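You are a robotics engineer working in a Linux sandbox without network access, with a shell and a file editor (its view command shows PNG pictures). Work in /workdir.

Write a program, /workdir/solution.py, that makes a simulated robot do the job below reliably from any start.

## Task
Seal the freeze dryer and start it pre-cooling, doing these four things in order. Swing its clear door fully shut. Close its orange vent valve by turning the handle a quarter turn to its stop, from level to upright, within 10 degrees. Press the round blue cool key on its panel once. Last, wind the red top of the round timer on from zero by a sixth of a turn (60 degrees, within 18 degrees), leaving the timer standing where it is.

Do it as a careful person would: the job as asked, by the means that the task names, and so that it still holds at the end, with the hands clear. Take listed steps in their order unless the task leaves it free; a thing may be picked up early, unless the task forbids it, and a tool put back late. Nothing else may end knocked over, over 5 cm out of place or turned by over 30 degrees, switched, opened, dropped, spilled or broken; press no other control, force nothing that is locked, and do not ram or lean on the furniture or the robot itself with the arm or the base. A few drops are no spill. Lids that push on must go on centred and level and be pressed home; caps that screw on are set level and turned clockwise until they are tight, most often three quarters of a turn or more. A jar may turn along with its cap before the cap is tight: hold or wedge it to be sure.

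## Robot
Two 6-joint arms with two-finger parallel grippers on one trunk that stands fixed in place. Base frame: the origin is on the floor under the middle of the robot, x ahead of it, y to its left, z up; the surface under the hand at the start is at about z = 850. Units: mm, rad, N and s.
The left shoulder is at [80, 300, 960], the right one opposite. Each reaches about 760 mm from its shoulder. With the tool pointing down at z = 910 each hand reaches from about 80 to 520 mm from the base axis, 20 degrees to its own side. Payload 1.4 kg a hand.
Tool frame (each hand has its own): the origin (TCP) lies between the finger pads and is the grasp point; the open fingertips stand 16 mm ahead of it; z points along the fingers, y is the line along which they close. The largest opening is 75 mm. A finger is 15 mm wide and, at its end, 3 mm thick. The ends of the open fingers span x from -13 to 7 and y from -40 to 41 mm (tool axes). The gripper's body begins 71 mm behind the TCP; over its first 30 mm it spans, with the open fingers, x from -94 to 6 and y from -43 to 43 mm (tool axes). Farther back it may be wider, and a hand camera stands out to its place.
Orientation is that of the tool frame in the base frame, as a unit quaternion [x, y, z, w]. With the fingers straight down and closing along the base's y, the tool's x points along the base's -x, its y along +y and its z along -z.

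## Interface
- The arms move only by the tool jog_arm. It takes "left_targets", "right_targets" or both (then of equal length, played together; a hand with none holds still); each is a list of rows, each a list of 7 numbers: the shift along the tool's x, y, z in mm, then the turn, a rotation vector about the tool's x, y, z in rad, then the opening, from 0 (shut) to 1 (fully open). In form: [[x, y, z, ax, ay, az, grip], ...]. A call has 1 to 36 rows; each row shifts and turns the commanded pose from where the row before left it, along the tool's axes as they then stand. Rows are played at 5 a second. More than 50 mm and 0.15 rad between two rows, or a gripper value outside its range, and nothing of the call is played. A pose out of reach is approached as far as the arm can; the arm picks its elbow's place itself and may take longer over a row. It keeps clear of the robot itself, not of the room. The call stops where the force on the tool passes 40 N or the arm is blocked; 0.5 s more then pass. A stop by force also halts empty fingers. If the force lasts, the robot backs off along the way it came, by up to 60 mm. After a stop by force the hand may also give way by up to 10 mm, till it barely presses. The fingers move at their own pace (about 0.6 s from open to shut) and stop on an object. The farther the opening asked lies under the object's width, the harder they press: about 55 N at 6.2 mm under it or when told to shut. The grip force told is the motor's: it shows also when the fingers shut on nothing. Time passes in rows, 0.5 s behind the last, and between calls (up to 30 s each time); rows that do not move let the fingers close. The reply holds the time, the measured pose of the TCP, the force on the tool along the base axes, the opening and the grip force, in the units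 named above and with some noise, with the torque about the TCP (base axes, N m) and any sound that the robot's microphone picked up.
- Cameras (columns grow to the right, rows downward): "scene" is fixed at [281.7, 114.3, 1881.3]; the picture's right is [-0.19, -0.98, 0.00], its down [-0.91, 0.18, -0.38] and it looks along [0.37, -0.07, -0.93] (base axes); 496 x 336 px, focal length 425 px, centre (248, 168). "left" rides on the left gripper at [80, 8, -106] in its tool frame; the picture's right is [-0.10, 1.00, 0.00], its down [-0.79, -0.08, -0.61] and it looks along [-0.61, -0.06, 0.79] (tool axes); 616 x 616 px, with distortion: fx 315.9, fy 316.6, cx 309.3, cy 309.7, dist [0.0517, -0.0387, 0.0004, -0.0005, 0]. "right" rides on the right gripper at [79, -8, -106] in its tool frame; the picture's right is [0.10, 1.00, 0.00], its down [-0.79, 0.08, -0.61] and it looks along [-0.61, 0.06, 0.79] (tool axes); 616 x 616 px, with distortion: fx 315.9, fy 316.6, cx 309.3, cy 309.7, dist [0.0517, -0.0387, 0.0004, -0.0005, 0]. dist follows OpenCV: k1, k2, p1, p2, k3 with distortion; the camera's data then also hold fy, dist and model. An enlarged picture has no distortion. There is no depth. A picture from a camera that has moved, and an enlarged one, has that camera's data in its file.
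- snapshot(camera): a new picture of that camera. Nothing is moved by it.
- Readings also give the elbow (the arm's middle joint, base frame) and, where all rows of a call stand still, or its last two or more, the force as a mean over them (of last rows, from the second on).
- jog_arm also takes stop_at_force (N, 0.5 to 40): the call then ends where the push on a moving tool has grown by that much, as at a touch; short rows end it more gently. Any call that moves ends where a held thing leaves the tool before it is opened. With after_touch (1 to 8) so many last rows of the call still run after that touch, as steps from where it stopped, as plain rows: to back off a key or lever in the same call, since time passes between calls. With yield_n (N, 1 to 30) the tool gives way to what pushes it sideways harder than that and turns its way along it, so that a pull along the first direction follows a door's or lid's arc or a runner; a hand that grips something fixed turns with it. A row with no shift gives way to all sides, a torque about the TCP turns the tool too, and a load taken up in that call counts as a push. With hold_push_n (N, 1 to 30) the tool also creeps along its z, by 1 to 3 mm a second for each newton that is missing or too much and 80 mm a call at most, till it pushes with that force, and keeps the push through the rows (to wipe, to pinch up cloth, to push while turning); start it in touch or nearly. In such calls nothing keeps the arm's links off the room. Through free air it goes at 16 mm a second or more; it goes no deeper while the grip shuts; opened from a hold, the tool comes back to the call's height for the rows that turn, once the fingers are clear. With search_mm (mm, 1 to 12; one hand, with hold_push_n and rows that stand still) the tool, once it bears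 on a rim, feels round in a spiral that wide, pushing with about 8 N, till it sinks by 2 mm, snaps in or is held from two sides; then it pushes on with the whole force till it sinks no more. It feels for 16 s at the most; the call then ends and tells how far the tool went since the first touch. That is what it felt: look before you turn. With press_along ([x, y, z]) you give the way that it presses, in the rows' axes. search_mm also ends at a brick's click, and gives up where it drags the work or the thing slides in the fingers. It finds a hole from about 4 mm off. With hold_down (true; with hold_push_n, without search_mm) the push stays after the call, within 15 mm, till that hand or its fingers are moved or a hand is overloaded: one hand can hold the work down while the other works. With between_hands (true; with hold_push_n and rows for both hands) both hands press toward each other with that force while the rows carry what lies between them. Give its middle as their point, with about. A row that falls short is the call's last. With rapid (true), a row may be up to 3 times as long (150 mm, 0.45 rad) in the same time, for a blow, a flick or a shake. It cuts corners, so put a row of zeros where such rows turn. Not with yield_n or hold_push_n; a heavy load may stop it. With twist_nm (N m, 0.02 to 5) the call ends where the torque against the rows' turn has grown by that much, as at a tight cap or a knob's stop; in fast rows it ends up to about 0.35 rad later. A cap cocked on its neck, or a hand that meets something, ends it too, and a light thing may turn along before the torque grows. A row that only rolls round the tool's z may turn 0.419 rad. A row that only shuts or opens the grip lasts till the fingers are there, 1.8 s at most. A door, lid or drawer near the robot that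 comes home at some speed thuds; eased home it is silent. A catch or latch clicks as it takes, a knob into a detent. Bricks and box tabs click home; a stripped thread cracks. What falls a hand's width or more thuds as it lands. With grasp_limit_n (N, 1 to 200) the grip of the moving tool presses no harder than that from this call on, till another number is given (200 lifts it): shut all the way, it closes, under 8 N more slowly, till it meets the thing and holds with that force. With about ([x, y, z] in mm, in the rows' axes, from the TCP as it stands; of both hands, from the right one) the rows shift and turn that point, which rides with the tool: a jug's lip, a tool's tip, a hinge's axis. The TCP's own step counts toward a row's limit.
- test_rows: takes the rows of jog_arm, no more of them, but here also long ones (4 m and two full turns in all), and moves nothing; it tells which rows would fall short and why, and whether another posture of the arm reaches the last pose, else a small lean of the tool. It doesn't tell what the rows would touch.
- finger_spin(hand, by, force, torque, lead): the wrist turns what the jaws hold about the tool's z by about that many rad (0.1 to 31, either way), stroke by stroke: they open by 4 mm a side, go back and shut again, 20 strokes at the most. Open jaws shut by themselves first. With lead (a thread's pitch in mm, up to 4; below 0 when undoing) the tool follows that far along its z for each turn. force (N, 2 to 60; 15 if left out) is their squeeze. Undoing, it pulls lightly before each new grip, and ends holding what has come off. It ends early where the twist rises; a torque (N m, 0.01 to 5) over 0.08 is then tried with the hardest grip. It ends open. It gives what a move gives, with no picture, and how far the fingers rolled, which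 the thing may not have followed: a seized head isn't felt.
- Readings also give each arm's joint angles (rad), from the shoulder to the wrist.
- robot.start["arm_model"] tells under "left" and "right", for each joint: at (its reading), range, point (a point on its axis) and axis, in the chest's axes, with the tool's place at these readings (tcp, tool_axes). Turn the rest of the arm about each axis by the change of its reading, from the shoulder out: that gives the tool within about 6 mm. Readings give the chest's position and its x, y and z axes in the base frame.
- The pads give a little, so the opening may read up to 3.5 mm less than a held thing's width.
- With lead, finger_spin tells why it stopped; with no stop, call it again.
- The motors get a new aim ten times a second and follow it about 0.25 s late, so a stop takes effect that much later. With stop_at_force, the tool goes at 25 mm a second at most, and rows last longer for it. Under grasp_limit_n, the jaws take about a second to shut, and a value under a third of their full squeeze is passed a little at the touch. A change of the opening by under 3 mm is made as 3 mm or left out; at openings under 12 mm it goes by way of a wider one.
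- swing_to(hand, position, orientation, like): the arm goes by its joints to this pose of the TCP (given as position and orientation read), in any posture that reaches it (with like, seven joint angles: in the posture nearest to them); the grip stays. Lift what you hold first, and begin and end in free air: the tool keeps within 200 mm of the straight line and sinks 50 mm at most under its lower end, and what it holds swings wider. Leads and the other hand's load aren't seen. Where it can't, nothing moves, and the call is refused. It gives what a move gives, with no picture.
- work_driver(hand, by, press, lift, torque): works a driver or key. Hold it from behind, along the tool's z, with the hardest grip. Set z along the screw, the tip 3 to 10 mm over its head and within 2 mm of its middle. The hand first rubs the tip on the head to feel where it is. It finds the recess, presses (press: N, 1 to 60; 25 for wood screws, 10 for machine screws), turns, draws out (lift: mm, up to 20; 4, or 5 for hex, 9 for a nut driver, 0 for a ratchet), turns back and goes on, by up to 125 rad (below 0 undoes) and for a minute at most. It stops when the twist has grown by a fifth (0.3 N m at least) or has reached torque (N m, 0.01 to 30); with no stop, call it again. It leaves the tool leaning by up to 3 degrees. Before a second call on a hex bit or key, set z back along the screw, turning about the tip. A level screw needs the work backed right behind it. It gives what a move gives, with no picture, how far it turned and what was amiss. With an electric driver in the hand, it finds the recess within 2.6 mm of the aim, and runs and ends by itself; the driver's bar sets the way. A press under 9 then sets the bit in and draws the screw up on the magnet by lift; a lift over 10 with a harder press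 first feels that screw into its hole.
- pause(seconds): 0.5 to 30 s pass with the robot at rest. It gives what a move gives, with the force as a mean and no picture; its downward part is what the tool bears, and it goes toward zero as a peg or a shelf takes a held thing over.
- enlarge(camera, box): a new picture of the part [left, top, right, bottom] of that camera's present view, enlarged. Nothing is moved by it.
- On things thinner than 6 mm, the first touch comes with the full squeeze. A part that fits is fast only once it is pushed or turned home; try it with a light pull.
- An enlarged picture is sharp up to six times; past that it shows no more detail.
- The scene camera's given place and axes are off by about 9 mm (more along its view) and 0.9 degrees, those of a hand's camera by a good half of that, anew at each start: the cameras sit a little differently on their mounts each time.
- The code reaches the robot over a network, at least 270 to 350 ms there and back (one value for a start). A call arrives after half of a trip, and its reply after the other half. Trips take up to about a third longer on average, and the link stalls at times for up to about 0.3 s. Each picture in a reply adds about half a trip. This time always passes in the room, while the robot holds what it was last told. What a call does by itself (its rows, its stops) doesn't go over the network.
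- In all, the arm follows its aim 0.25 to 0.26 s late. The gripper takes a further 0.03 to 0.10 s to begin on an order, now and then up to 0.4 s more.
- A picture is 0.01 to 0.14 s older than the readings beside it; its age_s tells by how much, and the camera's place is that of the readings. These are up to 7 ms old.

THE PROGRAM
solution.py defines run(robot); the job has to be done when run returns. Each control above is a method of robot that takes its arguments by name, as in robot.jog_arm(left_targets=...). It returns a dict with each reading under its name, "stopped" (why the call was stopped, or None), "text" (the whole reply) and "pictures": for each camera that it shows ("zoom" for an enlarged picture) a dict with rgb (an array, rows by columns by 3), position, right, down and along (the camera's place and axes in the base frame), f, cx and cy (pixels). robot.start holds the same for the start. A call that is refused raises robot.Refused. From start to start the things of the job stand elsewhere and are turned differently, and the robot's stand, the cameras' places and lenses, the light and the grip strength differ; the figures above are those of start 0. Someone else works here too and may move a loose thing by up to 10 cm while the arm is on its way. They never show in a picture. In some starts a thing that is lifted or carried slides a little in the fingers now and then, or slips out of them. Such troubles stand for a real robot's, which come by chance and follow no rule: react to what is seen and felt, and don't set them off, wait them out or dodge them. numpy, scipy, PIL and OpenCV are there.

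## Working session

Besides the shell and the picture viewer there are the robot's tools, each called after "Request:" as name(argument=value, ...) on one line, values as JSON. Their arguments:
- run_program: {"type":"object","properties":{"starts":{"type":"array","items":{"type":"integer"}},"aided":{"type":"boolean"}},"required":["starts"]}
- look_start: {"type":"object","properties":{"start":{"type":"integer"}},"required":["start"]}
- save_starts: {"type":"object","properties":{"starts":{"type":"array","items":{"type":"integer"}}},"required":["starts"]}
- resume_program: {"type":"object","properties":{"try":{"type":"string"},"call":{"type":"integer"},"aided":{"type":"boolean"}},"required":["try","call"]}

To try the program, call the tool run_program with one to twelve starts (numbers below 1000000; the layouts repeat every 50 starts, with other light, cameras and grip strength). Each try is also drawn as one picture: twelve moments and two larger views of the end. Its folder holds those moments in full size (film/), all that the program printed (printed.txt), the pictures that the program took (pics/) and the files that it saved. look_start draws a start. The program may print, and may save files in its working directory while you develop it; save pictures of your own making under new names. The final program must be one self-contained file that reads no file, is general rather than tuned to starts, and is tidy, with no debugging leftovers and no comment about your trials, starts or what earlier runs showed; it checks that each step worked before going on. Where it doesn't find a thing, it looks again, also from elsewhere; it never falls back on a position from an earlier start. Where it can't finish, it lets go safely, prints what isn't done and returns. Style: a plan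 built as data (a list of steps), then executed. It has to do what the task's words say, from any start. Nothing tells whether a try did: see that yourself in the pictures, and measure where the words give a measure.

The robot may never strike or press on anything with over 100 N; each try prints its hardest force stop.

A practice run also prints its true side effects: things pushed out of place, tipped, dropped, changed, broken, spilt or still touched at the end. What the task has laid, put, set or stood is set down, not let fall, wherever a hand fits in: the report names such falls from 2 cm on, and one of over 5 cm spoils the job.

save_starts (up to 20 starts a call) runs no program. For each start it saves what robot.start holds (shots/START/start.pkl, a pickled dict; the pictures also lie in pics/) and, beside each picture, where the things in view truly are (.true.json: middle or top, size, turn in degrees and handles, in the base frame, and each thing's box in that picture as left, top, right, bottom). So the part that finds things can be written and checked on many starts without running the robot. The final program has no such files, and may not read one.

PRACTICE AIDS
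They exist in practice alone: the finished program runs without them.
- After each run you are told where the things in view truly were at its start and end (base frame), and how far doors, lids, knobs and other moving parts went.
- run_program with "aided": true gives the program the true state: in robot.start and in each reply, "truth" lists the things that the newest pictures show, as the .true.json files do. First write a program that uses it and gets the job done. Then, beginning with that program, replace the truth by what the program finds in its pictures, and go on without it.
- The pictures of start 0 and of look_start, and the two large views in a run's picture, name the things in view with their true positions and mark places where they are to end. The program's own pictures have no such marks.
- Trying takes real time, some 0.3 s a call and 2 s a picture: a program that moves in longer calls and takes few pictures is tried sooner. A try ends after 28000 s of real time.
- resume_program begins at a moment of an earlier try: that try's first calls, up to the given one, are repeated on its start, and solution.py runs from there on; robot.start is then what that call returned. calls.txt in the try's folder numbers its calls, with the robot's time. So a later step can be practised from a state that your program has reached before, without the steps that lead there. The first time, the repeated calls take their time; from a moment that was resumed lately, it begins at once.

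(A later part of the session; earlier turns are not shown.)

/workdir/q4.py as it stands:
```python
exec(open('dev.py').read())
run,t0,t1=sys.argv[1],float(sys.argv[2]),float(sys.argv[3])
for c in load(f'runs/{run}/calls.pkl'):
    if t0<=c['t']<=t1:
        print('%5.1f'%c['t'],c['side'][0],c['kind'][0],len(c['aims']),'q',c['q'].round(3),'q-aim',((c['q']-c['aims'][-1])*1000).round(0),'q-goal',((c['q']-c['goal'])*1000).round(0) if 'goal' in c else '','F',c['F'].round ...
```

Request:
run_program(starts=[1,2,3,9,11,13,14,15], aided=true)

```text
start 1: the program ran to its end; ended at 262 s after 99 calls; force stops 0; side effects: none; picture: runs/035_start1/film.png
truly, at the start (base frame, mm): freeze dryer door middle [650.0, 179.0, 1030.0], turned to 40.0 degrees (shut 0.0, open 115.0); vent valve middle [724.0, -100.0, 928.0], turned to 90.0 degrees (shut 0.0, open 90.0); cool key middle [746.0, -32.0, 1062.0], slid to -0.0 (shut 0.0, open 2.0); dial middle [576.0, 27.0, 898.0], turned to 0.0 degrees (shut 0.0, open 355.0); kitchen timer middle [576.0, 27.0, 867.0], turned 172.0 degrees; vacuum key middle [746.0, -94.0, 1062.0], slid to -0.0 (shut 0.0, open 2.0)
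truly, at the end (base frame, mm): freeze dryer door middle [736.0, 148.0, 1030.0], turned to 0.0 degrees (shut 0.0, open 115.0); vent valve middle [724.0, -100.0, 928.0], turned to -0.0 degrees (shut 0.0, open 90.0); cool key middle [746.0, -32.0, 1062.0], slid to -0.0 (shut 0.0, open 2.0); dial middle [581.0, 28.0, 898.0], turned to 53.8 degrees (shut 0.0, open 355.0); kitchen timer middle [581.0, 28.0, 867.0], turned 164.0 degrees; vacuum key middle [746.0, -94.0, 1062.0], slid to -0.0 (shut 0.0, open 2.0)
truly, parts that move: freeze dryer door turns from 0 (shut) to 115 (open) degrees: 40 at the start, 0 to 40 on the way, 0 at the end; vent valve turns from 0 (shut) to 90 (open) degrees: 90 at the start, -0 to 90 on the way, -0 at the end; cool key slides from 0 (shut) to 2 (open) mm: -0 at the start, -0 to 1.5 on the way, -0 at the end; dial turns from 0 (shut) to 355 (open) degrees: 0 at the start, 0 to 55.9 on the way, 53.8 at the end; vacuum key slides from 0 (shut) to 2 (open) mm: -0 at the start, -0 to -0 on the way, -0 at the end; freeze dryer power switch turns from 11 (shut) to -11 (open) degrees: -11 at the start, -11 to -11 on the way, -11 at the end
All done; the timer is wound by 61 degrees.

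start 2: the program ran to its end; ended at 235 s after 89 calls; force stops 0; side effects: none; picture: runs/035_start2/film.png
truly, at the start (base frame, mm): freeze dryer door middle [650.0, 129.0, 1030.0], turned to 40.0 degrees (shut 0.0, open 115.0); vent valve middle [724.0, -150.0, 928.0], turned to 90.0 degrees (shut 0.0, open 90.0); cool key middle [746.0, -82.0, 1062.0], slid to -0.0 (shut 0.0, open 2.0); dial middle [576.0, -217.0, 898.0], turned to 0.0 degrees (shut 0.0, open 355.0); kitchen timer middle [576.0, -217.0, 867.0], turned -29.0 degrees; freeze dryer power switch middle [743.0, -70.0, 920.0], turned to -11.0 degrees (shut 11.0, open -11.0); vacuum key middle [746.0, -144.0, 1062.0], slid to -0.0 (shut 0.0, open 2.0); right cupboard door middle [379.0, -214.0, 460.0], turned to 0.0 degrees (shut 0.0, open 108.0); left cupboard door middle [379.0, 214.0, 460.0], turned to 0.0 degrees (shut 0.0, open 108.0)
truly, at the end (base frame, mm): freeze dryer door middle [736.0, 98.0, 1030.0], turned to 0.0 degrees (shut 0.0, open 115.0); vent valve middle [724.0, -150.0, 928.0], turned to -0.0 degrees (shut 0.0, open 90.0); cool key middle [746.0, -82.0, 1062.0], slid to -0.0 (shut 0.0, open 2.0); dial middle [577.0, -217.0, 898.0], turned to 61.9 degrees (shut 0.0, open 355.0); kitchen timer middle [577.0, -217.0, 867.0], turned -30.0 degrees; vacuum key middle [746.0, -144.0, 1062.0], slid to -0.0 (shut 0.0, open 2.0)
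truly, parts that move: freeze dryer door turns from 0 (shut) to 115 (open) degrees: 40 at the start, 0 to 40 on the way, 0 at the end; vent valve turns from 0 (shut) to 90 (open) degrees: 90 at the start, -0 to 90 on the way, -0 at the end; cool key slides from 0 (shut) to 2 (open) mm: -0 at the start, -0 to 1.5 on the way, -0 at the end; dial turns from 0 (shut) to 355 (open) degrees: 0 at the start, 0 to 64 on the way, 61.9 at the end; freeze dryer power switch turns from 11 (shut) to -11 (open) degrees: -11 at the start, -11 to -11 on the way, -11 at the end; vacuum key slides from 0 (shut) to 2 (open) mm: -0 at the start, -0 to -0 on the way, -0 at the end; right cupboard door turns from 0 (shut) to 108 (open) degrees: 0 at the start, 0 to 0 on the way, 0 at the end; left cupboard door turns from 0 (shut) to 108 (open) degrees: 0 at the start, 0 to 0 on the way, 0 at the end
All done; the timer is wound by 60 degrees.

start 3: the program ran to its end; ended at 237 s after 90 calls; force stops 0; side effects: none; picture: runs/035_start3/film.png
truly, at the start (base frame, mm): freeze dryer door middle [650.0, 179.0, 1030.0], turned to 40.0 degrees (shut 0.0, open 115.0); vent valve middle [724.0, -100.0, 928.0], turned to 90.0 degrees (shut 0.0, open 90.0); cool key middle [746.0, -32.0, 1062.0], slid to -0.0 (shut 0.0, open 2.0); dial middle [561.0, -30.0, 898.0], turned to 0.0 degrees (shut 0.0, open 355.0); kitchen timer middle [561.0, -30.0, 867.0], turned -89.0 degrees; vacuum key middle [746.0, -94.0, 1062.0], slid to -0.0 (shut 0.0, open 2.0); freeze dryer power switch middle [743.0, -20.0, 920.0], turned to -11.0 degrees (shut 11.0, open -11.0)
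truly, at the end (base frame, mm): freeze dryer door middle [736.0, 148.0, 1030.0], turned to -0.0 degrees (shut 0.0, open 115.0); vent valve middle [724.0, -100.0, 928.0], turned to -0.0 degrees (shut 0.0, open 90.0); cool key middle [746.0, -32.0, 1062.0], slid to -0.0 (shut 0.0, open 2.0); dial middle [562.0, -29.0, 898.0], turned to 61.1 degrees (shut 0.0, open 355.0); kitchen timer middle [562.0, -29.0, 867.0], turned -91.0 degrees; vacuum key middle [746.0, -94.0, 1062.0], slid to -0.0 (shut 0.0, open 2.0)
truly, parts that move: freeze dryer door turns from 0 (shut) to 115 (open) degrees: 40 at the start, 0 to 40 on the way, -0 at the end; vent valve turns from 0 (shut) to 90 (open) degrees: 90 at the start, -0 to 90 on the way, -0 at the end; cool key slides from 0 (shut) to 2 (open) mm: -0 at the start, -0 to 1.5 on the way, -0 at the end; dial turns from 0 (shut) to 355 (open) degrees: 0 at the start, 0 to 63.4 on the way, 61.1 at the end; vacuum key slides from 0 (shut) to 2 (open) mm: -0 at the start, -0 to -0 on the way, -0 at the end; freeze dryer power switch turns from 11 (shut) to -11 (open) degrees: -11 at the start, -11 to -11 on the way, -11 at the end
All done; the timer is wound by 61 degrees.

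start 9: the program ran to its end; ended at 232 s after 86 calls; force stops 0; side effects: none; picture: runs/035_start9/film.png
truly, at the start (base frame, mm): freeze dryer door middle [650.0, 229.0, 1030.0], turned to 40.0 degrees (shut 0.0, open 115.0); vent valve middle [724.0, -50.0, 928.0], turned to 90.0 degrees (shut 0.0, open 90.0); cool key middle [746.0, 18.0, 1062.0], slid to -0.0 (shut 0.0, open 2.0); dial middle [402.0, -146.0, 898.0], turned to 0.0 degrees (shut 0.0, open 355.0); kitchen timer middle [402.0, -146.0, 867.0], turned -98.0 degrees; freeze dryer power switch middle [743.0, 30.0, 920.0], turned to -11.0 degrees (shut 11.0, open -11.0)
truly, at the end (base frame, mm): freeze dryer door middle [736.0, 198.0, 1030.0], turned to 0.0 degrees (shut 0.0, open 115.0); vent valve middle [724.0, -50.0, 928.0], turned to -0.0 degrees (shut 0.0, open 90.0); cool key middle [746.0, 18.0, 1062.0], slid to -0.0 (shut 0.0, open 2.0); dial middle [401.0, -146.0, 898.0], turned to 62.2 degrees (shut 0.0, open 355.0); kitchen timer middle [401.0, -146.0, 867.0], turned -99.0 degrees
truly, parts that move: freeze dryer door turns from 0 (shut) to 115 (open) degrees: 40 at the start, 0 to 40 on the way, 0 at the end; vent valve turns from 0 (shut) to 90 (open) degrees: 90 at the start, -0 to 90 on the way, -0 at the end; cool key slides from 0 (shut) to 2 (open) mm: -0 at the start, -0 to 1.5 on the way, -0 at the end; dial turns from 0 (shut) to 355 (open) degrees: 0 at the start, 0 to 63.9 on the way, 62.2 at the end; freeze dryer power switch turns from 11 (shut) to -11 (open) degrees: -11 at the start, -11 to -11 on the way, -11 at the end; vacuum key slides from 0 (shut) to 2 (open) mm: -0 at the start, -0 to -0 on the way, -0 at the end
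All done; the timer is wound by 60 degrees.

start 11: the program ran to its end; ended at 573 s after 211 calls; force stops 0; side effects: none; picture: runs/035_start11/film.png
truly, at the start (base frame, mm): freeze dryer door middle [700.0, 179.0, 1030.0], turned to 40.0 degrees (shut 0.0, open 115.0); vent valve middle [775.0, -100.0, 928.0], turned to 90.0 degrees (shut 0.0, open 90.0); cool key middle [796.0, -32.0, 1062.0], slid to -0.0 (shut 0.0, open 2.0); dial middle [691.0, 11.0, 898.0], turned to 0.0 degrees (shut 0.0, open 355.0); kitchen timer middle [691.0, 11.0, 867.0], turned 131.0 degrees; left cupboard door middle [429.0, 264.0, 460.0], turned to 0.0 degrees (shut 0.0, open 108.0); right cupboard door middle [429.0, -164.0, 460.0], turned to 0.0 degrees (shut 0.0, open 108.0)
truly, at the end (base frame, mm): freeze dryer door middle [786.0, 148.0, 1030.0], turned to 0.0 degrees (shut 0.0, open 115.0); vent valve middle [775.0, -100.0, 928.0], turned to -0.0 degrees (shut 0.0, open 90.0); cool key middle [796.0, -32.0, 1062.0], slid to -0.0 (shut 0.0, open 2.0); dial middle [704.0, 16.0, 898.0], turned to 61.4 degrees (shut 0.0, open 355.0)
truly, parts that move: freeze dryer door turns from 0 (shut) to 115 (open) degrees: 40 at the start, 0 to 40 on the way, 0 at the end; vent valve turns from 0 (shut) to 90 (open) degrees: 90 at the start, -0 to 90 on the way, -0 at the end; cool key slides from 0 (shut) to 2 (open) mm: -0 at the start, -0 to 1 on the way, -0 at the end; dial turns from 0 (shut) to 355 (open) degrees: 0 at the start, 0 to 72.3 on the way, 61.4 at the end; left cupboard door turns from 0 (shut) to 108 (open) degrees: 0 at the start, 0 to 0 on the way, 0 at the end; right cupboard door turns from 0 (shut) to 108 (open) degrees: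 0 at the start, 0 to 0 on the way, 0 at the end; vacuum key slides from 0 (shut) to 2 (open) mm: -0 at the start, -0 to -0 on the way, -0 at the end; freeze dryer power switch turns from 11 (shut) to -11 (open) degrees: -11 at the start, -11 to -11 on the way, -11 at the end
wind the timer: the left arm was stopped: stopped in row 7 (left hand): the arm was blocked; the commanded pose is now the measured one
wind the timer: the fingers did not get round the timer
wind the timer: the fingers did not get round the timer
wind the timer: the left arm was stopped: stopped in row 12 (left hand): the arm was blocked; the commanded pose is now the measured one
wind the timer: the right arm was stopped: stopped in row 1 (right hand): the held thing left the tool; the commanded pose is now the measured one
wind the timer: the fingers did not get round the timer
Not done: wind the timer

start 13: the program ran to its end; ended at 357 s after 122 calls; force stops 0; side effects: none; picture: runs/035_start13/film.png
truly, at the start (base frame, mm): freeze dryer door middle [700.0, 179.0, 1030.0], turned to 40.0 degrees (shut 0.0, open 115.0); vent valve middle [775.0, -100.0, 928.0], turned to 90.0 degrees (shut 0.0, open 90.0); cool key middle [796.0, -32.0, 1062.0], slid to -0.0 (shut 0.0, open 2.0); dial middle [657.0, -149.0, 898.0], turned to 0.0 degrees (shut 0.0, open 355.0); kitchen timer middle [657.0, -149.0, 867.0], turned 32.0 degrees; left cupboard door middle [429.0, 264.0, 460.0], turned to 0.0 degrees (shut 0.0, open 108.0); right cupboard door middle [429.0, -164.0, 460.0], turned to 0.0 degrees (shut 0.0, open 108.0)
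truly, at the end (base frame, mm): freeze dryer door middle [786.0, 148.0, 1030.0], turned to 0.0 degrees (shut 0.0, open 115.0); vent valve middle [775.0, -100.0, 928.0], turned to -0.0 degrees (shut 0.0, open 90.0); cool key middle [796.0, -32.0, 1062.0], slid to -0.0 (shut 0.0, open 2.0); dial middle [657.0, -164.0, 898.0], turned to 57.1 degrees (shut 0.0, open 355.0); kitchen timer middle [657.0, -164.0, 867.0], turned 28.0 degrees
truly, parts that move: freeze dryer door turns from 0 (shut) to 115 (open) degrees: 40 at the start, 0 to 40 on the way, 0 at the end; vent valve turns from 0 (shut) to 90 (open) degrees: 90 at the start, -0 to 90 on the way, -0 at the end; cool key slides from 0 (shut) to 2 (open) mm: -0 at the start, -0 to 1.5 on the way, -0 at the end; dial turns from 0 (shut) to 355 (open) degrees: 0 at the start, 0 to 59.4 on the way, 57.1 at the end; left cupboard door turns from 0 (shut) to 108 (open) degrees: 0 at the start, 0 to 0 on the way, 0 at the end; right cupboard door turns from 0 (shut) to 108 (open) degrees: 0 at the start, 0 to 0 on the way, 0 at the end; vacuum key slides from 0 (shut) to 2 (open) mm: -0 at the start, -0 to -0 on the way, -0 at the end; freeze dryer power switch turns from 11 (shut) to -11 (open) degrees: -11 at the start, -11 to -11 on the way, -11 at the end
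All done; the timer is wound by 60 degrees.

start 14: the program ran to its end; ended at 243 s after 94 calls; force stops 0; side effects: none; picture: runs/035_start14/film.png
truly, at the start (base frame, mm): freeze dryer door middle [650.0, 179.0, 1030.0], turned to 40.0 degrees (shut 0.0, open 115.0); vent valve middle [724.0, -100.0, 928.0], turned to 90.0 degrees (shut 0.0, open 90.0); cool key middle [746.0, -32.0, 1062.0], slid to -0.0 (shut 0.0, open 2.0); dial middle [509.0, -3.0, 898.0], turned to 0.0 degrees (shut 0.0, open 355.0); kitchen timer middle [509.0, -3.0, 867.0], turned 102.0 degrees; vacuum key middle [746.0, -94.0, 1062.0], slid to -0.0 (shut 0.0, open 2.0); freeze dryer power switch middle [743.0, -20.0, 920.0], turned to -11.0 degrees (shut 11.0, open -11.0)
truly, at the end (base frame, mm): freeze dryer door middle [736.0, 148.0, 1030.0], turned to 0.0 degrees (shut 0.0, open 115.0); vent valve middle [724.0, -100.0, 928.0], turned to 0.7 degrees (shut 0.0, open 90.0); cool key middle [746.0, -32.0, 1062.0], slid to -0.0 (shut 0.0, open 2.0); dial middle [509.0, -3.0, 898.0], turned to 61.7 degrees (shut 0.0, open 355.0); kitchen timer middle [509.0, -3.0, 867.0], turned 101.0 degrees; vacuum key middle [746.0, -94.0, 1062.0], slid to -0.0 (shut 0.0, open 2.0)
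truly, parts that move: freeze dryer door turns from 0 (shut) to 115 (open) degrees: 40 at the start, 0 to 40 on the way, 0 at the end; vent valve turns from 0 (shut) to 90 (open) degrees: 90 at the start, -0 to 90 on the way, 0.7 at the end; cool key slides from 0 (shut) to 2 (open) mm: -0 at the start, -0 to 1.5 on the way, -0 at the end; dial turns from 0 (shut) to 355 (open) degrees: 0 at the start, 0 to 63.9 on the way, 61.7 at the end; vacuum key slides from 0 (shut) to 2 (open) mm: -0 at the start, -0 to -0 on the way, -0 at the end; freeze dryer power switch turns from 11 (shut) to -11 (open) degrees: -11 at the start, -11 to -11 on the way, -11 at the end
All done; the timer is wound by 61 degrees.

start 15: the program ran to its end; ended at 340 s after 129 calls; force stops 0; side effects: none; picture: runs/035_start15/film.png
truly, at the start (base frame, mm): freeze dryer door middle [650.0, 179.0, 1030.0], turned to 40.0 degrees (shut 0.0, open 115.0); vent valve middle [724.0, -100.0, 928.0], turned to 90.0 degrees (shut 0.0, open 90.0); cool key middle [746.0, -32.0, 1062.0], slid to -0.0 (shut 0.0, open 2.0); dial middle [700.0, -120.0, 898.0], turned to 0.0 degrees (shut 0.0, open 355.0); kitchen timer middle [700.0, -120.0, 867.0], turned 178.0 degrees; vacuum key middle [746.0, -94.0, 1062.0], slid to -0.0 (shut 0.0, open 2.0); freeze dryer power switch middle [743.0, -20.0, 920.0], turned to -11.0 degrees (shut 11.0, open -11.0)
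truly, at the end (base frame, mm): freeze dryer door middle [736.0, 148.0, 1030.0], turned to 0.0 degrees (shut 0.0, open 115.0); vent valve middle [724.0, -100.0, 928.0], turned to -0.0 degrees (shut 0.0, open 90.0); cool key middle [746.0, -32.0, 1062.0], slid to -0.0 (shut 0.0, open 2.0); dial middle [690.0, -124.0, 898.0], turned to 55.0 degrees (shut 0.0, open 355.0); kitchen timer middle [690.0, -124.0, 867.0], turned 170.0 degrees; vacuum key middle [746.0, -94.0, 1062.0], slid to -0.0 (shut 0.0, open 2.0)
truly, parts that move: freeze dryer door turns from 0 (shut) to 115 (open) degrees: 40 at the start, 0 to 40 on the way, 0 at the end; vent valve turns from 0 (shut) to 90 (open) degrees: 90 at the start, -0 to 90 on the way, -0 at the end; cool key slides from 0 (shut) to 2 (open) mm: -0 at the start, -0 to 1.5 on the way, -0 at the end; dial turns from 0 (shut) to 355 (open) degrees: 0 at the start, 0 to 57 on the way, 55 at the end; vacuum key slides from 0 (shut) to 2 (open) mm: -0 at the start, -0 to -0 on the way, -0 at the end; freeze dryer power switch turns from 11 (shut) to -11 (open) degrees: -11 at the start, -11 to -11 on the way, -11 at the end
All done; the timer is wound by 57 degrees.
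```

```bash
cd /workdir && sed -n '/== close/,$p' runs/035_start11/log.txt | grep -v "spot_timer None\|index_mark None" | cut -c1-165 | head -120
```

```text
  147 == close the vent valve True (0.0 -0.0 -0.0 0.1 (691.0 10.0) 130.0)
  147 key_touch (right 0 [-25.   -7.4  -0.6]) 
  157 travel r [-100.5   -7.3    0.4] F [-4.1 -1.8  1.5] gap 0.0 bend 1.40  err [-0.5  0.1  1.  -0.6 -0.   0.4]
  157 look v09 r 175 0.78 moved [-0.1 -0.2  2.4  0.1 -0.5  2.8] D [ 785.2  -31.3 1066.8] [-0.  -0.2 -0.2  4.2  0.1 -1.2]
  164 settle r [-60.2  -7.3  -0.5] F [-7.5 -3.   0.1] gap 0.0 bend 1.14  err [-0.1  0.1  0.1  0.6 -0.1  0.1]
  164 look v10 r 137 0.69 moved [-1.6  3.1  0.5 -0.3  0.9  0.3] D [ 786.9  -34.2 1065.7] [-0.  -0.  -0.4  4.4  0.5 -1.2]
  170 settle r [-39.5  -7.8  -0.7] F [-9.1 -3.9 -0.1] gap 0.0 bend 0.96  err [ 0.6 -0.4 -0.1  0.1 -0.3 -0.2]
  170 look v11 r 116 0.63 moved [-0.7  0.8  0.2 -0.1  0.4  0.7] D [ 787.   -34.8 1065.4] [-0.   0.  -0.3  4.4  0.5 -1.1]
  174 settle r [-37.8  -7.7  -1. ] F [-8.7 -4.1 -0.3] gap 0.0 bend 0.94  err [-0.8 -0.3 -0.4  0.2  0.2 -0.5]
  178 poke r [-55.3  -9.2  -2.2] F [13.3  4.5 -2.1] gap 0.0 bend 1.11  [-25.   -7.4  -0.6]
  183 back_off r [-116.3    0.3   -9.2] F [ 7.7  3.4 -2.3] gap 0.0 bend 1.49 
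  190 travel r [-169.6 -109.8  -14.9] F [ 1.8  1.  -0.6] gap 74.5 bend 1.46  err [ 0.4  0.2  5.1  0.9 -2.1 -0.2]
  190 look v12 r 225 0.96 moved [-1.7  2.2 -2.3  0.7  0.1 -1.1] D [ 786.6  -33.7 1066.1] [-0.  -0.1 -0.2  4.3  0.4 -1.1]
  190 display_width 0.88 
  190 == press the cool key True (0.0 -0.0 -0.0 0.1 (691.0 10.0) 130.0)
  190 spot_timer [679.2  17.3 823.2] 
  190 winding_stroke (24.1 right 30 43.3 32.5) 
  197 travel r [-161.1   -6.6 -121.1] F [-5.3 -1.9 -1.3] gap 74.5 bend 1.25  err [-1.3 -0.7 -3.3 -1.1  2.   0.2]
  197 spot_timer [-111.7   45.3 -207.4] 
  215 settle r [-116.    44.  -152.4] F [-0.2 -1.4 -1.2] gap 74.5 bend 0.75  err [-0.6  0.7  0.9  0.2  0.5  0. ]
  217 grip r [-115.3   44.8 -151.1] F [-9.1 -5.1  0.2] gap 61.0 bend 0.76 
  219 bear r [-113.4   45.4 -156.8] F [-4.2 -2.6  9. ] gap 61.0 bend 0.77 
  224 bear r [-113.8   49.6 -156.3] F [-2.8 -1.   8. ] gap 61.0 bend 0.74 
  226 bear r [-115.8   48.2 -151. ] F [-4.  -3.2  0.6] gap 61.0 bend 0.70 
  233 back_off r [-148.8   40.4 -133.1] F [ 7.2  3.7 -0.3] gap 74.8 bend 1.02 
  233 top_turn 32.0 
  239 back_off r [-179.2   34.2 -115.9] F [6.  4.  0.7] gap 74.8 bend 1.22 
  239 spot_timer [678.5  23.  820.6] 
  239 winding_stroke (28.3 right 30 46.5 37.5) 
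  244 travel r [-164.5   -4.5 -115. ] F [-6.7 -0.8 -1.8] gap 74.8 bend 1.23  err [-1.7 -1.9 -1.5 -1.7  0.6  0.5]
  244 spot_timer [-112.    49.4 -208.5] 
  259 settle r [-118.6   46.6 -154.2] F [-8.3 -4.5  0. ] gap 74.8 bend 0.72  err [-0.6 -0.7 -0.9  0.2  1.4  0.2]
  261 grip r [-117.7   46.5 -152.9] F [-8.1 -4.7  0.3] gap 61.0 bend 0.70 
  264 bear r [-116.6   46.6 -158.2] F [-4.4 -2.   9. ] gap 61.0 bend 0.71 
  268 bear r [-117.1   53.3 -157.8] F [4.  2.9 9. ] gap 61.0 bend 0.75 
  271 bear r [-116.7   52.4 -153.1] F [-0.1 -0.9 -0.2] gap 61.0 bend 0.74 
  276 back_off r [-157.5   45.2 -142.6] F [ 6.7  5.  -0.6] gap 74.8 bend 1.05 
  276 top_turn 34.0 
  282 back_off r [-187.2   40.9 -124.9] F [ 5.   2.8 -0.9] gap 74.8 bend 1.24 
  282 spot_timer [681.9  27.9 818.2] 
  282 winding_stroke (28.7 left 30 -18.5 10.9) 
  294 travel r [-406.1 -291.    26.5] F [1.9 0.4 1.9] gap 74.8 bend 2.23  err [-1.6  1.3  6.5 -0.1 -2.1  0.8]
  305 travel l [-174.3   78.3 -108.5] F [-7.   3.8 -1.2] gap 74.5 bend 1.30  err [ 2.8  0.3  4.7 -1.4 -2.   0.8]
  305 spot_timer [-110.6   43.9 -205.1] 
  323 settle l [-118.    44.9 -151.3] F [-10.2   4.9  -2.1] gap 74.5 bend 0.75  err [ 0.2 -0.2 -1.2  0.6  0.  -0.5]
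  324 grip l [-117.3   46.  -150.9] F [ 2.  -1.3 -0.8] gap 61.0 bend 0.75 
  327 bear l [-118.8   43.3 -155.3] F [-14.    7.5   9. ] gap 61.0 bend 0.74 
  327 !! play Unfinished('the left arm was stopped: stopped in row 7 (left hand): the arm was blocked; the commanded pose is now the measured one')
  327 !! bear Unfinished('the left arm was stopped: stopped in row 7 (left hand): the arm was blocked; the commanded pose is now the measured one')
  337 back_off l [-145.4   61.6 -143.2] F [ 0.7 -0.8 -0.7] gap 75.1 bend 1.11 
  337 spot_timer [683.   24.1 832.7] 
  337 winding_stroke (29.3 right 30 35.4 16.4) 
  350 travel l [-426.2  358.4   20.2] F [ 0.9 -1.8 -0.6] gap 75.1 bend 2.27  err [-0.9  0.6  0.2  1.2 -0.6 -0.2]
  360 travel r [-168.7    1.7 -108.9] F [-5.5 -2.   0.6] gap 74.8 bend 1.32  err [ 1.6  0.1  3.7  0.7 -0.9 -1.5]
  360 spot_timer [-103.9   53.1 -208.7] 
  382 settle r [-107.8   50.9 -144.7] F [4.7 3.  0.6] gap 74.8 bend 0.71  err [ 2.7  1.9  8.5  1.4 -3.4  0.6]
  387 back_off r [-135.5   30.5 -125.5] F [7.7 3.9 0.3] gap 74.8 bend 1.03 
  387 spot_timer [685.4  24.3 824.5] 
  387 winding_stroke (26.2 right 30 38.4 21.4) 
  390 travel r [-159.1    8.  -113.7] F [ 5.4  2.9 -0.3] gap 74.8 bend 1.24  err [ 2.2 -0.4  2.  -0.2 -1.2 -0.6]
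  390 spot_timer [-102.8   51.3 -207.4] 
  411 settle r [-107.    49.2 -144.7] F [14.3  6.7  0.4] gap 74.8 bend 0.69  err [ 3.6  0.2  8.7  1.9 -3.4 -1.1]
  416 back_off r [-135.3   28.2 -125.6] F [ 3.3  1.3 -0.9] gap 74.8 bend 1.05 
  416 spot_timer [684.2  24.3 829.2] 
  416 winding_stroke (18.0 left 27 -11.9 24.3) 
  429 travel r [-404.8 -291.8   29. ] F [1.2 0.  1.3] gap 74.8 bend 2.24  err [-0.3  0.4  9.  -0.8 -5.1  0.1]
  440 travel l [-178.5   69.2 -120.3] F [-4.8  3.8  0. ] gap 75.1 bend 1.35  err [-1.1  0.9 -0.3  0.9  0.9  0.9]
  456 settle l [-113.8   41.5 -149.5] F [-7.6  3.7 -0.9] gap 75.1 bend 0.76  err [-0.1  0.1  0.7 -0.1  0.4  0.3]
  457 grip l [-113.6   41.8 -149.5] F [-7.5  4.6 -0.5] gap 61.0 bend 0.76 
  460 bear l [-113.5   40.7 -153.2] F [-8.   4.1  9.3] gap 61.0 bend 0.78 
  460 !! play Unfinished('the left arm was stopped: stopped in row 12 (left hand): the arm was blocked; the commanded pose is now the measured one')
  460 !! bear Unfinished('the left arm was stopped: stopped in row 12 (left hand): the arm was blocked; the commanded pose is now the measured one')
  471 back_off l [-137.9   62.8 -145.5] F [ 1.5 -0.3  0.2] gap 74.8 bend 1.14 
  471 spot_timer [692.3  20.2 823.2] 
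  471 winding_stroke (29.8 right 30 41.7 29.7) 
  483 travel l [-425.5  359.    20.2] F [ 2.4 -0.   1. ] gap 74.8 bend 2.27  err [-0.2  1.2  0.2  0.5 -1.1 -0.6]
  494 travel r [-157.8   -8.8 -103.7] F [-5.6 -2.3 -0.9] gap 74.8 bend 1.24  err [ 2.7 -1.2  8.3  0.3 -2.5 -0.9]
  494 spot_timer [ -99.2   49.7 -208.7] 
  519 settle r [-102.    46.5 -152.6] F [10.   4.4 -0.1] gap 74.8 bend 0.51  err [ 1.8  0.9  0.4 -0.9  0.1 -1.1]
  519 !! play Unfinished('the right arm was stopped: stopped in row 1 (right hand): the held thing left the tool; the commanded pose is now the measured one')
  519 !! set_gap Unfinished('the right arm was stopped: stopped in row 1 (right hand): the held thing left the tool; the commanded pose is now the measured one')
  530 back_off r [-127.5   25.1 -128.4] F [-3.4 -0.7 -0.8] gap 75.1 bend 0.96 
  530 spot_timer [693.5  23.6 825.2] 
  530 winding_stroke (18.4 right 27 45.1 35.6) 
  533 travel r [-149.9   -2.9 -125.2] F [7.5 2.7 0.2] gap 75.1 bend 1.24  err [ 1.  -0.7 -5.6 -1.4  2.1 -1.3]
  555 settle r [-103.6   45.9 -160.1] F [-1.3 -0.4 -1.7] gap 75.1 bend 0.70  err [-0.6 -1.4 -6.3 -0.7  1.5 -0.6]
  560 back_off r [-129.9   20.8 -147.6] F [7.5 3.2 0.4] gap 75.1 bend 1.05 
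  560 == wind the timer False (0.0 -0.0 -0.0 64.2 (705.0 16.0) 119.0)
  561 travel l [-425.8  358.    16.2] F [-0.5  1.1 -1. ] gap 74.8 bend 2.28  err [-0.5  0.2 -3.8  0.8  1.2 -0.1]
  573 travel r [-406.9 -290.2   22.2] F [2.1 0.5 2.1] gap 75.1 bend 2.25  err [-2.4  2.1  2.2  0.4 -2.1  1.5]
```

View /workdir/runs/035_start11/film.png

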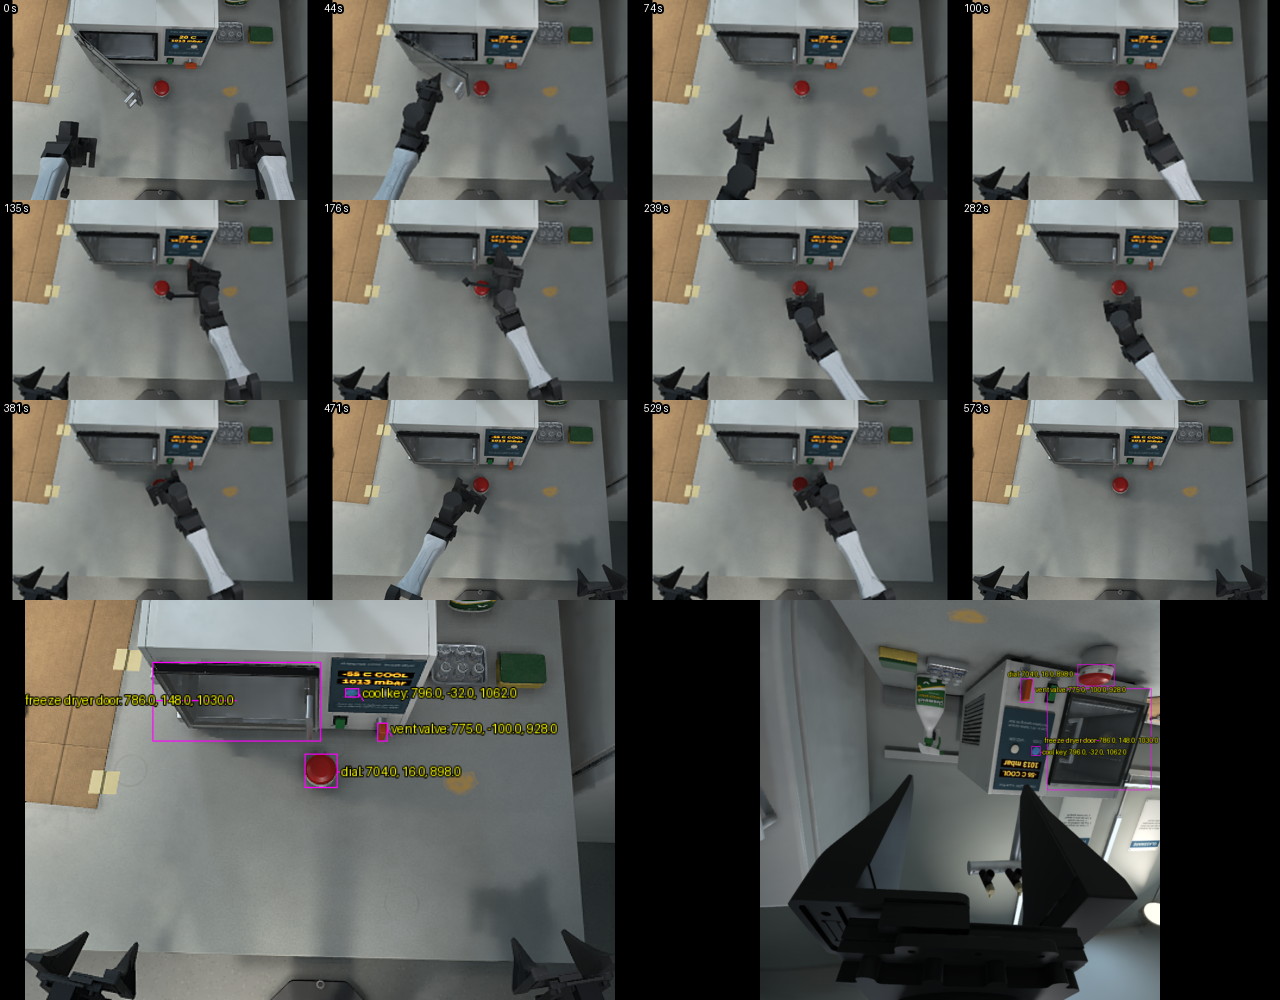

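```bash
cd /workdir && grep -H "winding_stroke\|blocked" runs/03[5]_*/log.txt runs/02[3-7]_*/log.txt | grep -v "!! bear" | sed 's/runs.//;s/.log.txt//' | grep "left\|blocked" | cut -c1-150; python3 q4.py 035_start11 215 345 | grep " p " | cut -c1-200
```

```text
035_start1:  190 winding_stroke (43.4 left 45 4.7 65.0) 1.1s
035_start11:  282 winding_stroke (28.7 left 30 -18.5 10.9) 
035_start11:  327 !! play Unfinished('the left arm was stopped: stopped in row 7 (left hand): the arm was blocked; the commanded pose is now the measu
035_start11:  416 winding_stroke (18.0 left 27 -11.9 24.3) 
035_start11:  460 !! play Unfinished('the left arm was stopped: stopped in row 12 (left hand): the arm was blocked; the commanded pose is now the meas
216.7 r p 1 q [ 0.41  1.09  0.76  0.19  1.28 -0.15] q-aim [-1. -0. 17. -7.  3. -1.] q-goal  F [-9. -5.  0.] 
219.4 r p 9 q [ 0.41  1.1   0.77  0.17  1.28 -0.14] q-aim [  -1.  -74.  -47. -120.  -20.    7.] q-goal  F [-4. -3.  9.] 
223.5 r p 16 q [0.54 1.11 0.74 0.18 1.86 0.18] q-aim [  -3.  -80.  -33. -140.    2.  -19.] q-goal  F [-3. -1.  8.] 
226.2 r p 9 q [0.54 1.12 0.7  0.24 1.88 0.2 ] q-aim [  0.  -2. -29.  -3.   6.  -6.] q-goal  F [-4. -3.  1.] 
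228.3 r p 1 q [0.54 1.11 0.7  0.23 1.88 0.2 ] q-aim [ -3.  -5. -26.  -7.   5.  -7.] q-goal  F [ 7.  4. -1.] 
260.7 r p 1 q [ 0.41  1.12  0.7   0.25  1.23 -0.18] q-aim [ -4. -16.  -2.   6.  -1.  -5.] q-goal  F [-8. -5.  0.] 
263.5 r p 9 q [ 0.41  1.12  0.71  0.23  1.23 -0.18] q-aim [  -1.  -76.  -48. -108.  -24.    4.] q-goal  F [-4. -2.  9.] 
267.9 r p 18 q [0.55 1.11 0.75 0.18 1.9  0.21] q-aim [   1.  -82.  -25. -148.   12.  -14.] q-goal  F [4. 3. 9.] 
270.6 r p 9 q [0.55 1.11 0.74 0.19 1.91 0.22] q-aim [  0. -14.  12. -58.  -0. -11.] q-goal  F [-0. -1. -0.] 
271.8 r p 1 q [0.55 1.11 0.74 0.22 1.91 0.22] q-aim [  2. -14.  18. -28.   3. -12.] q-goal  F [-5. -4.  0.] 
288.6 r p 24 q [0.18 0.08 1.74 0.18 1.58 0.05] q-aim [ 6.  7. -6. -1. 12.  7.] q-goal  F [3. 2. 1.] 
299.8 l p 23 q [ 0.1   0.06  1.79  0.22  1.44 -0.03] q-aim [-0. -9. 11.  6. -3. -4.] q-goal  F [-3.  1. -2.] 
324.3 l p 1 q [0.44 1.1  0.75 0.28 1.68 0.08] q-aim [  2.  14. -16.  11.  -2.  -1.] q-goal  F [ 2. -1. -1.] 
327.0 l p 9 q [0.44 1.11 0.74 0.28 1.68 0.08] q-aim [  4. -74. -61. -84.   7.  -1.] q-goal  F [-14.   7.   9.] 
331.3 l p 1 q [ 0.4   1.11  0.76  0.22  1.5  -0.03] q-aim [ 0.  1. -4.  5. -1. -1.] q-goal  F [ 2. -1.  1.] stops so far: 1
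343.7 l p 25 q [ 0.07  0.16  1.69  0.23  1.34 -0.09] q-aim [ 2. 13. -8. -4.  0.  3.] q-goal  F [ 4. -1.  1.] stops so far: 1
```

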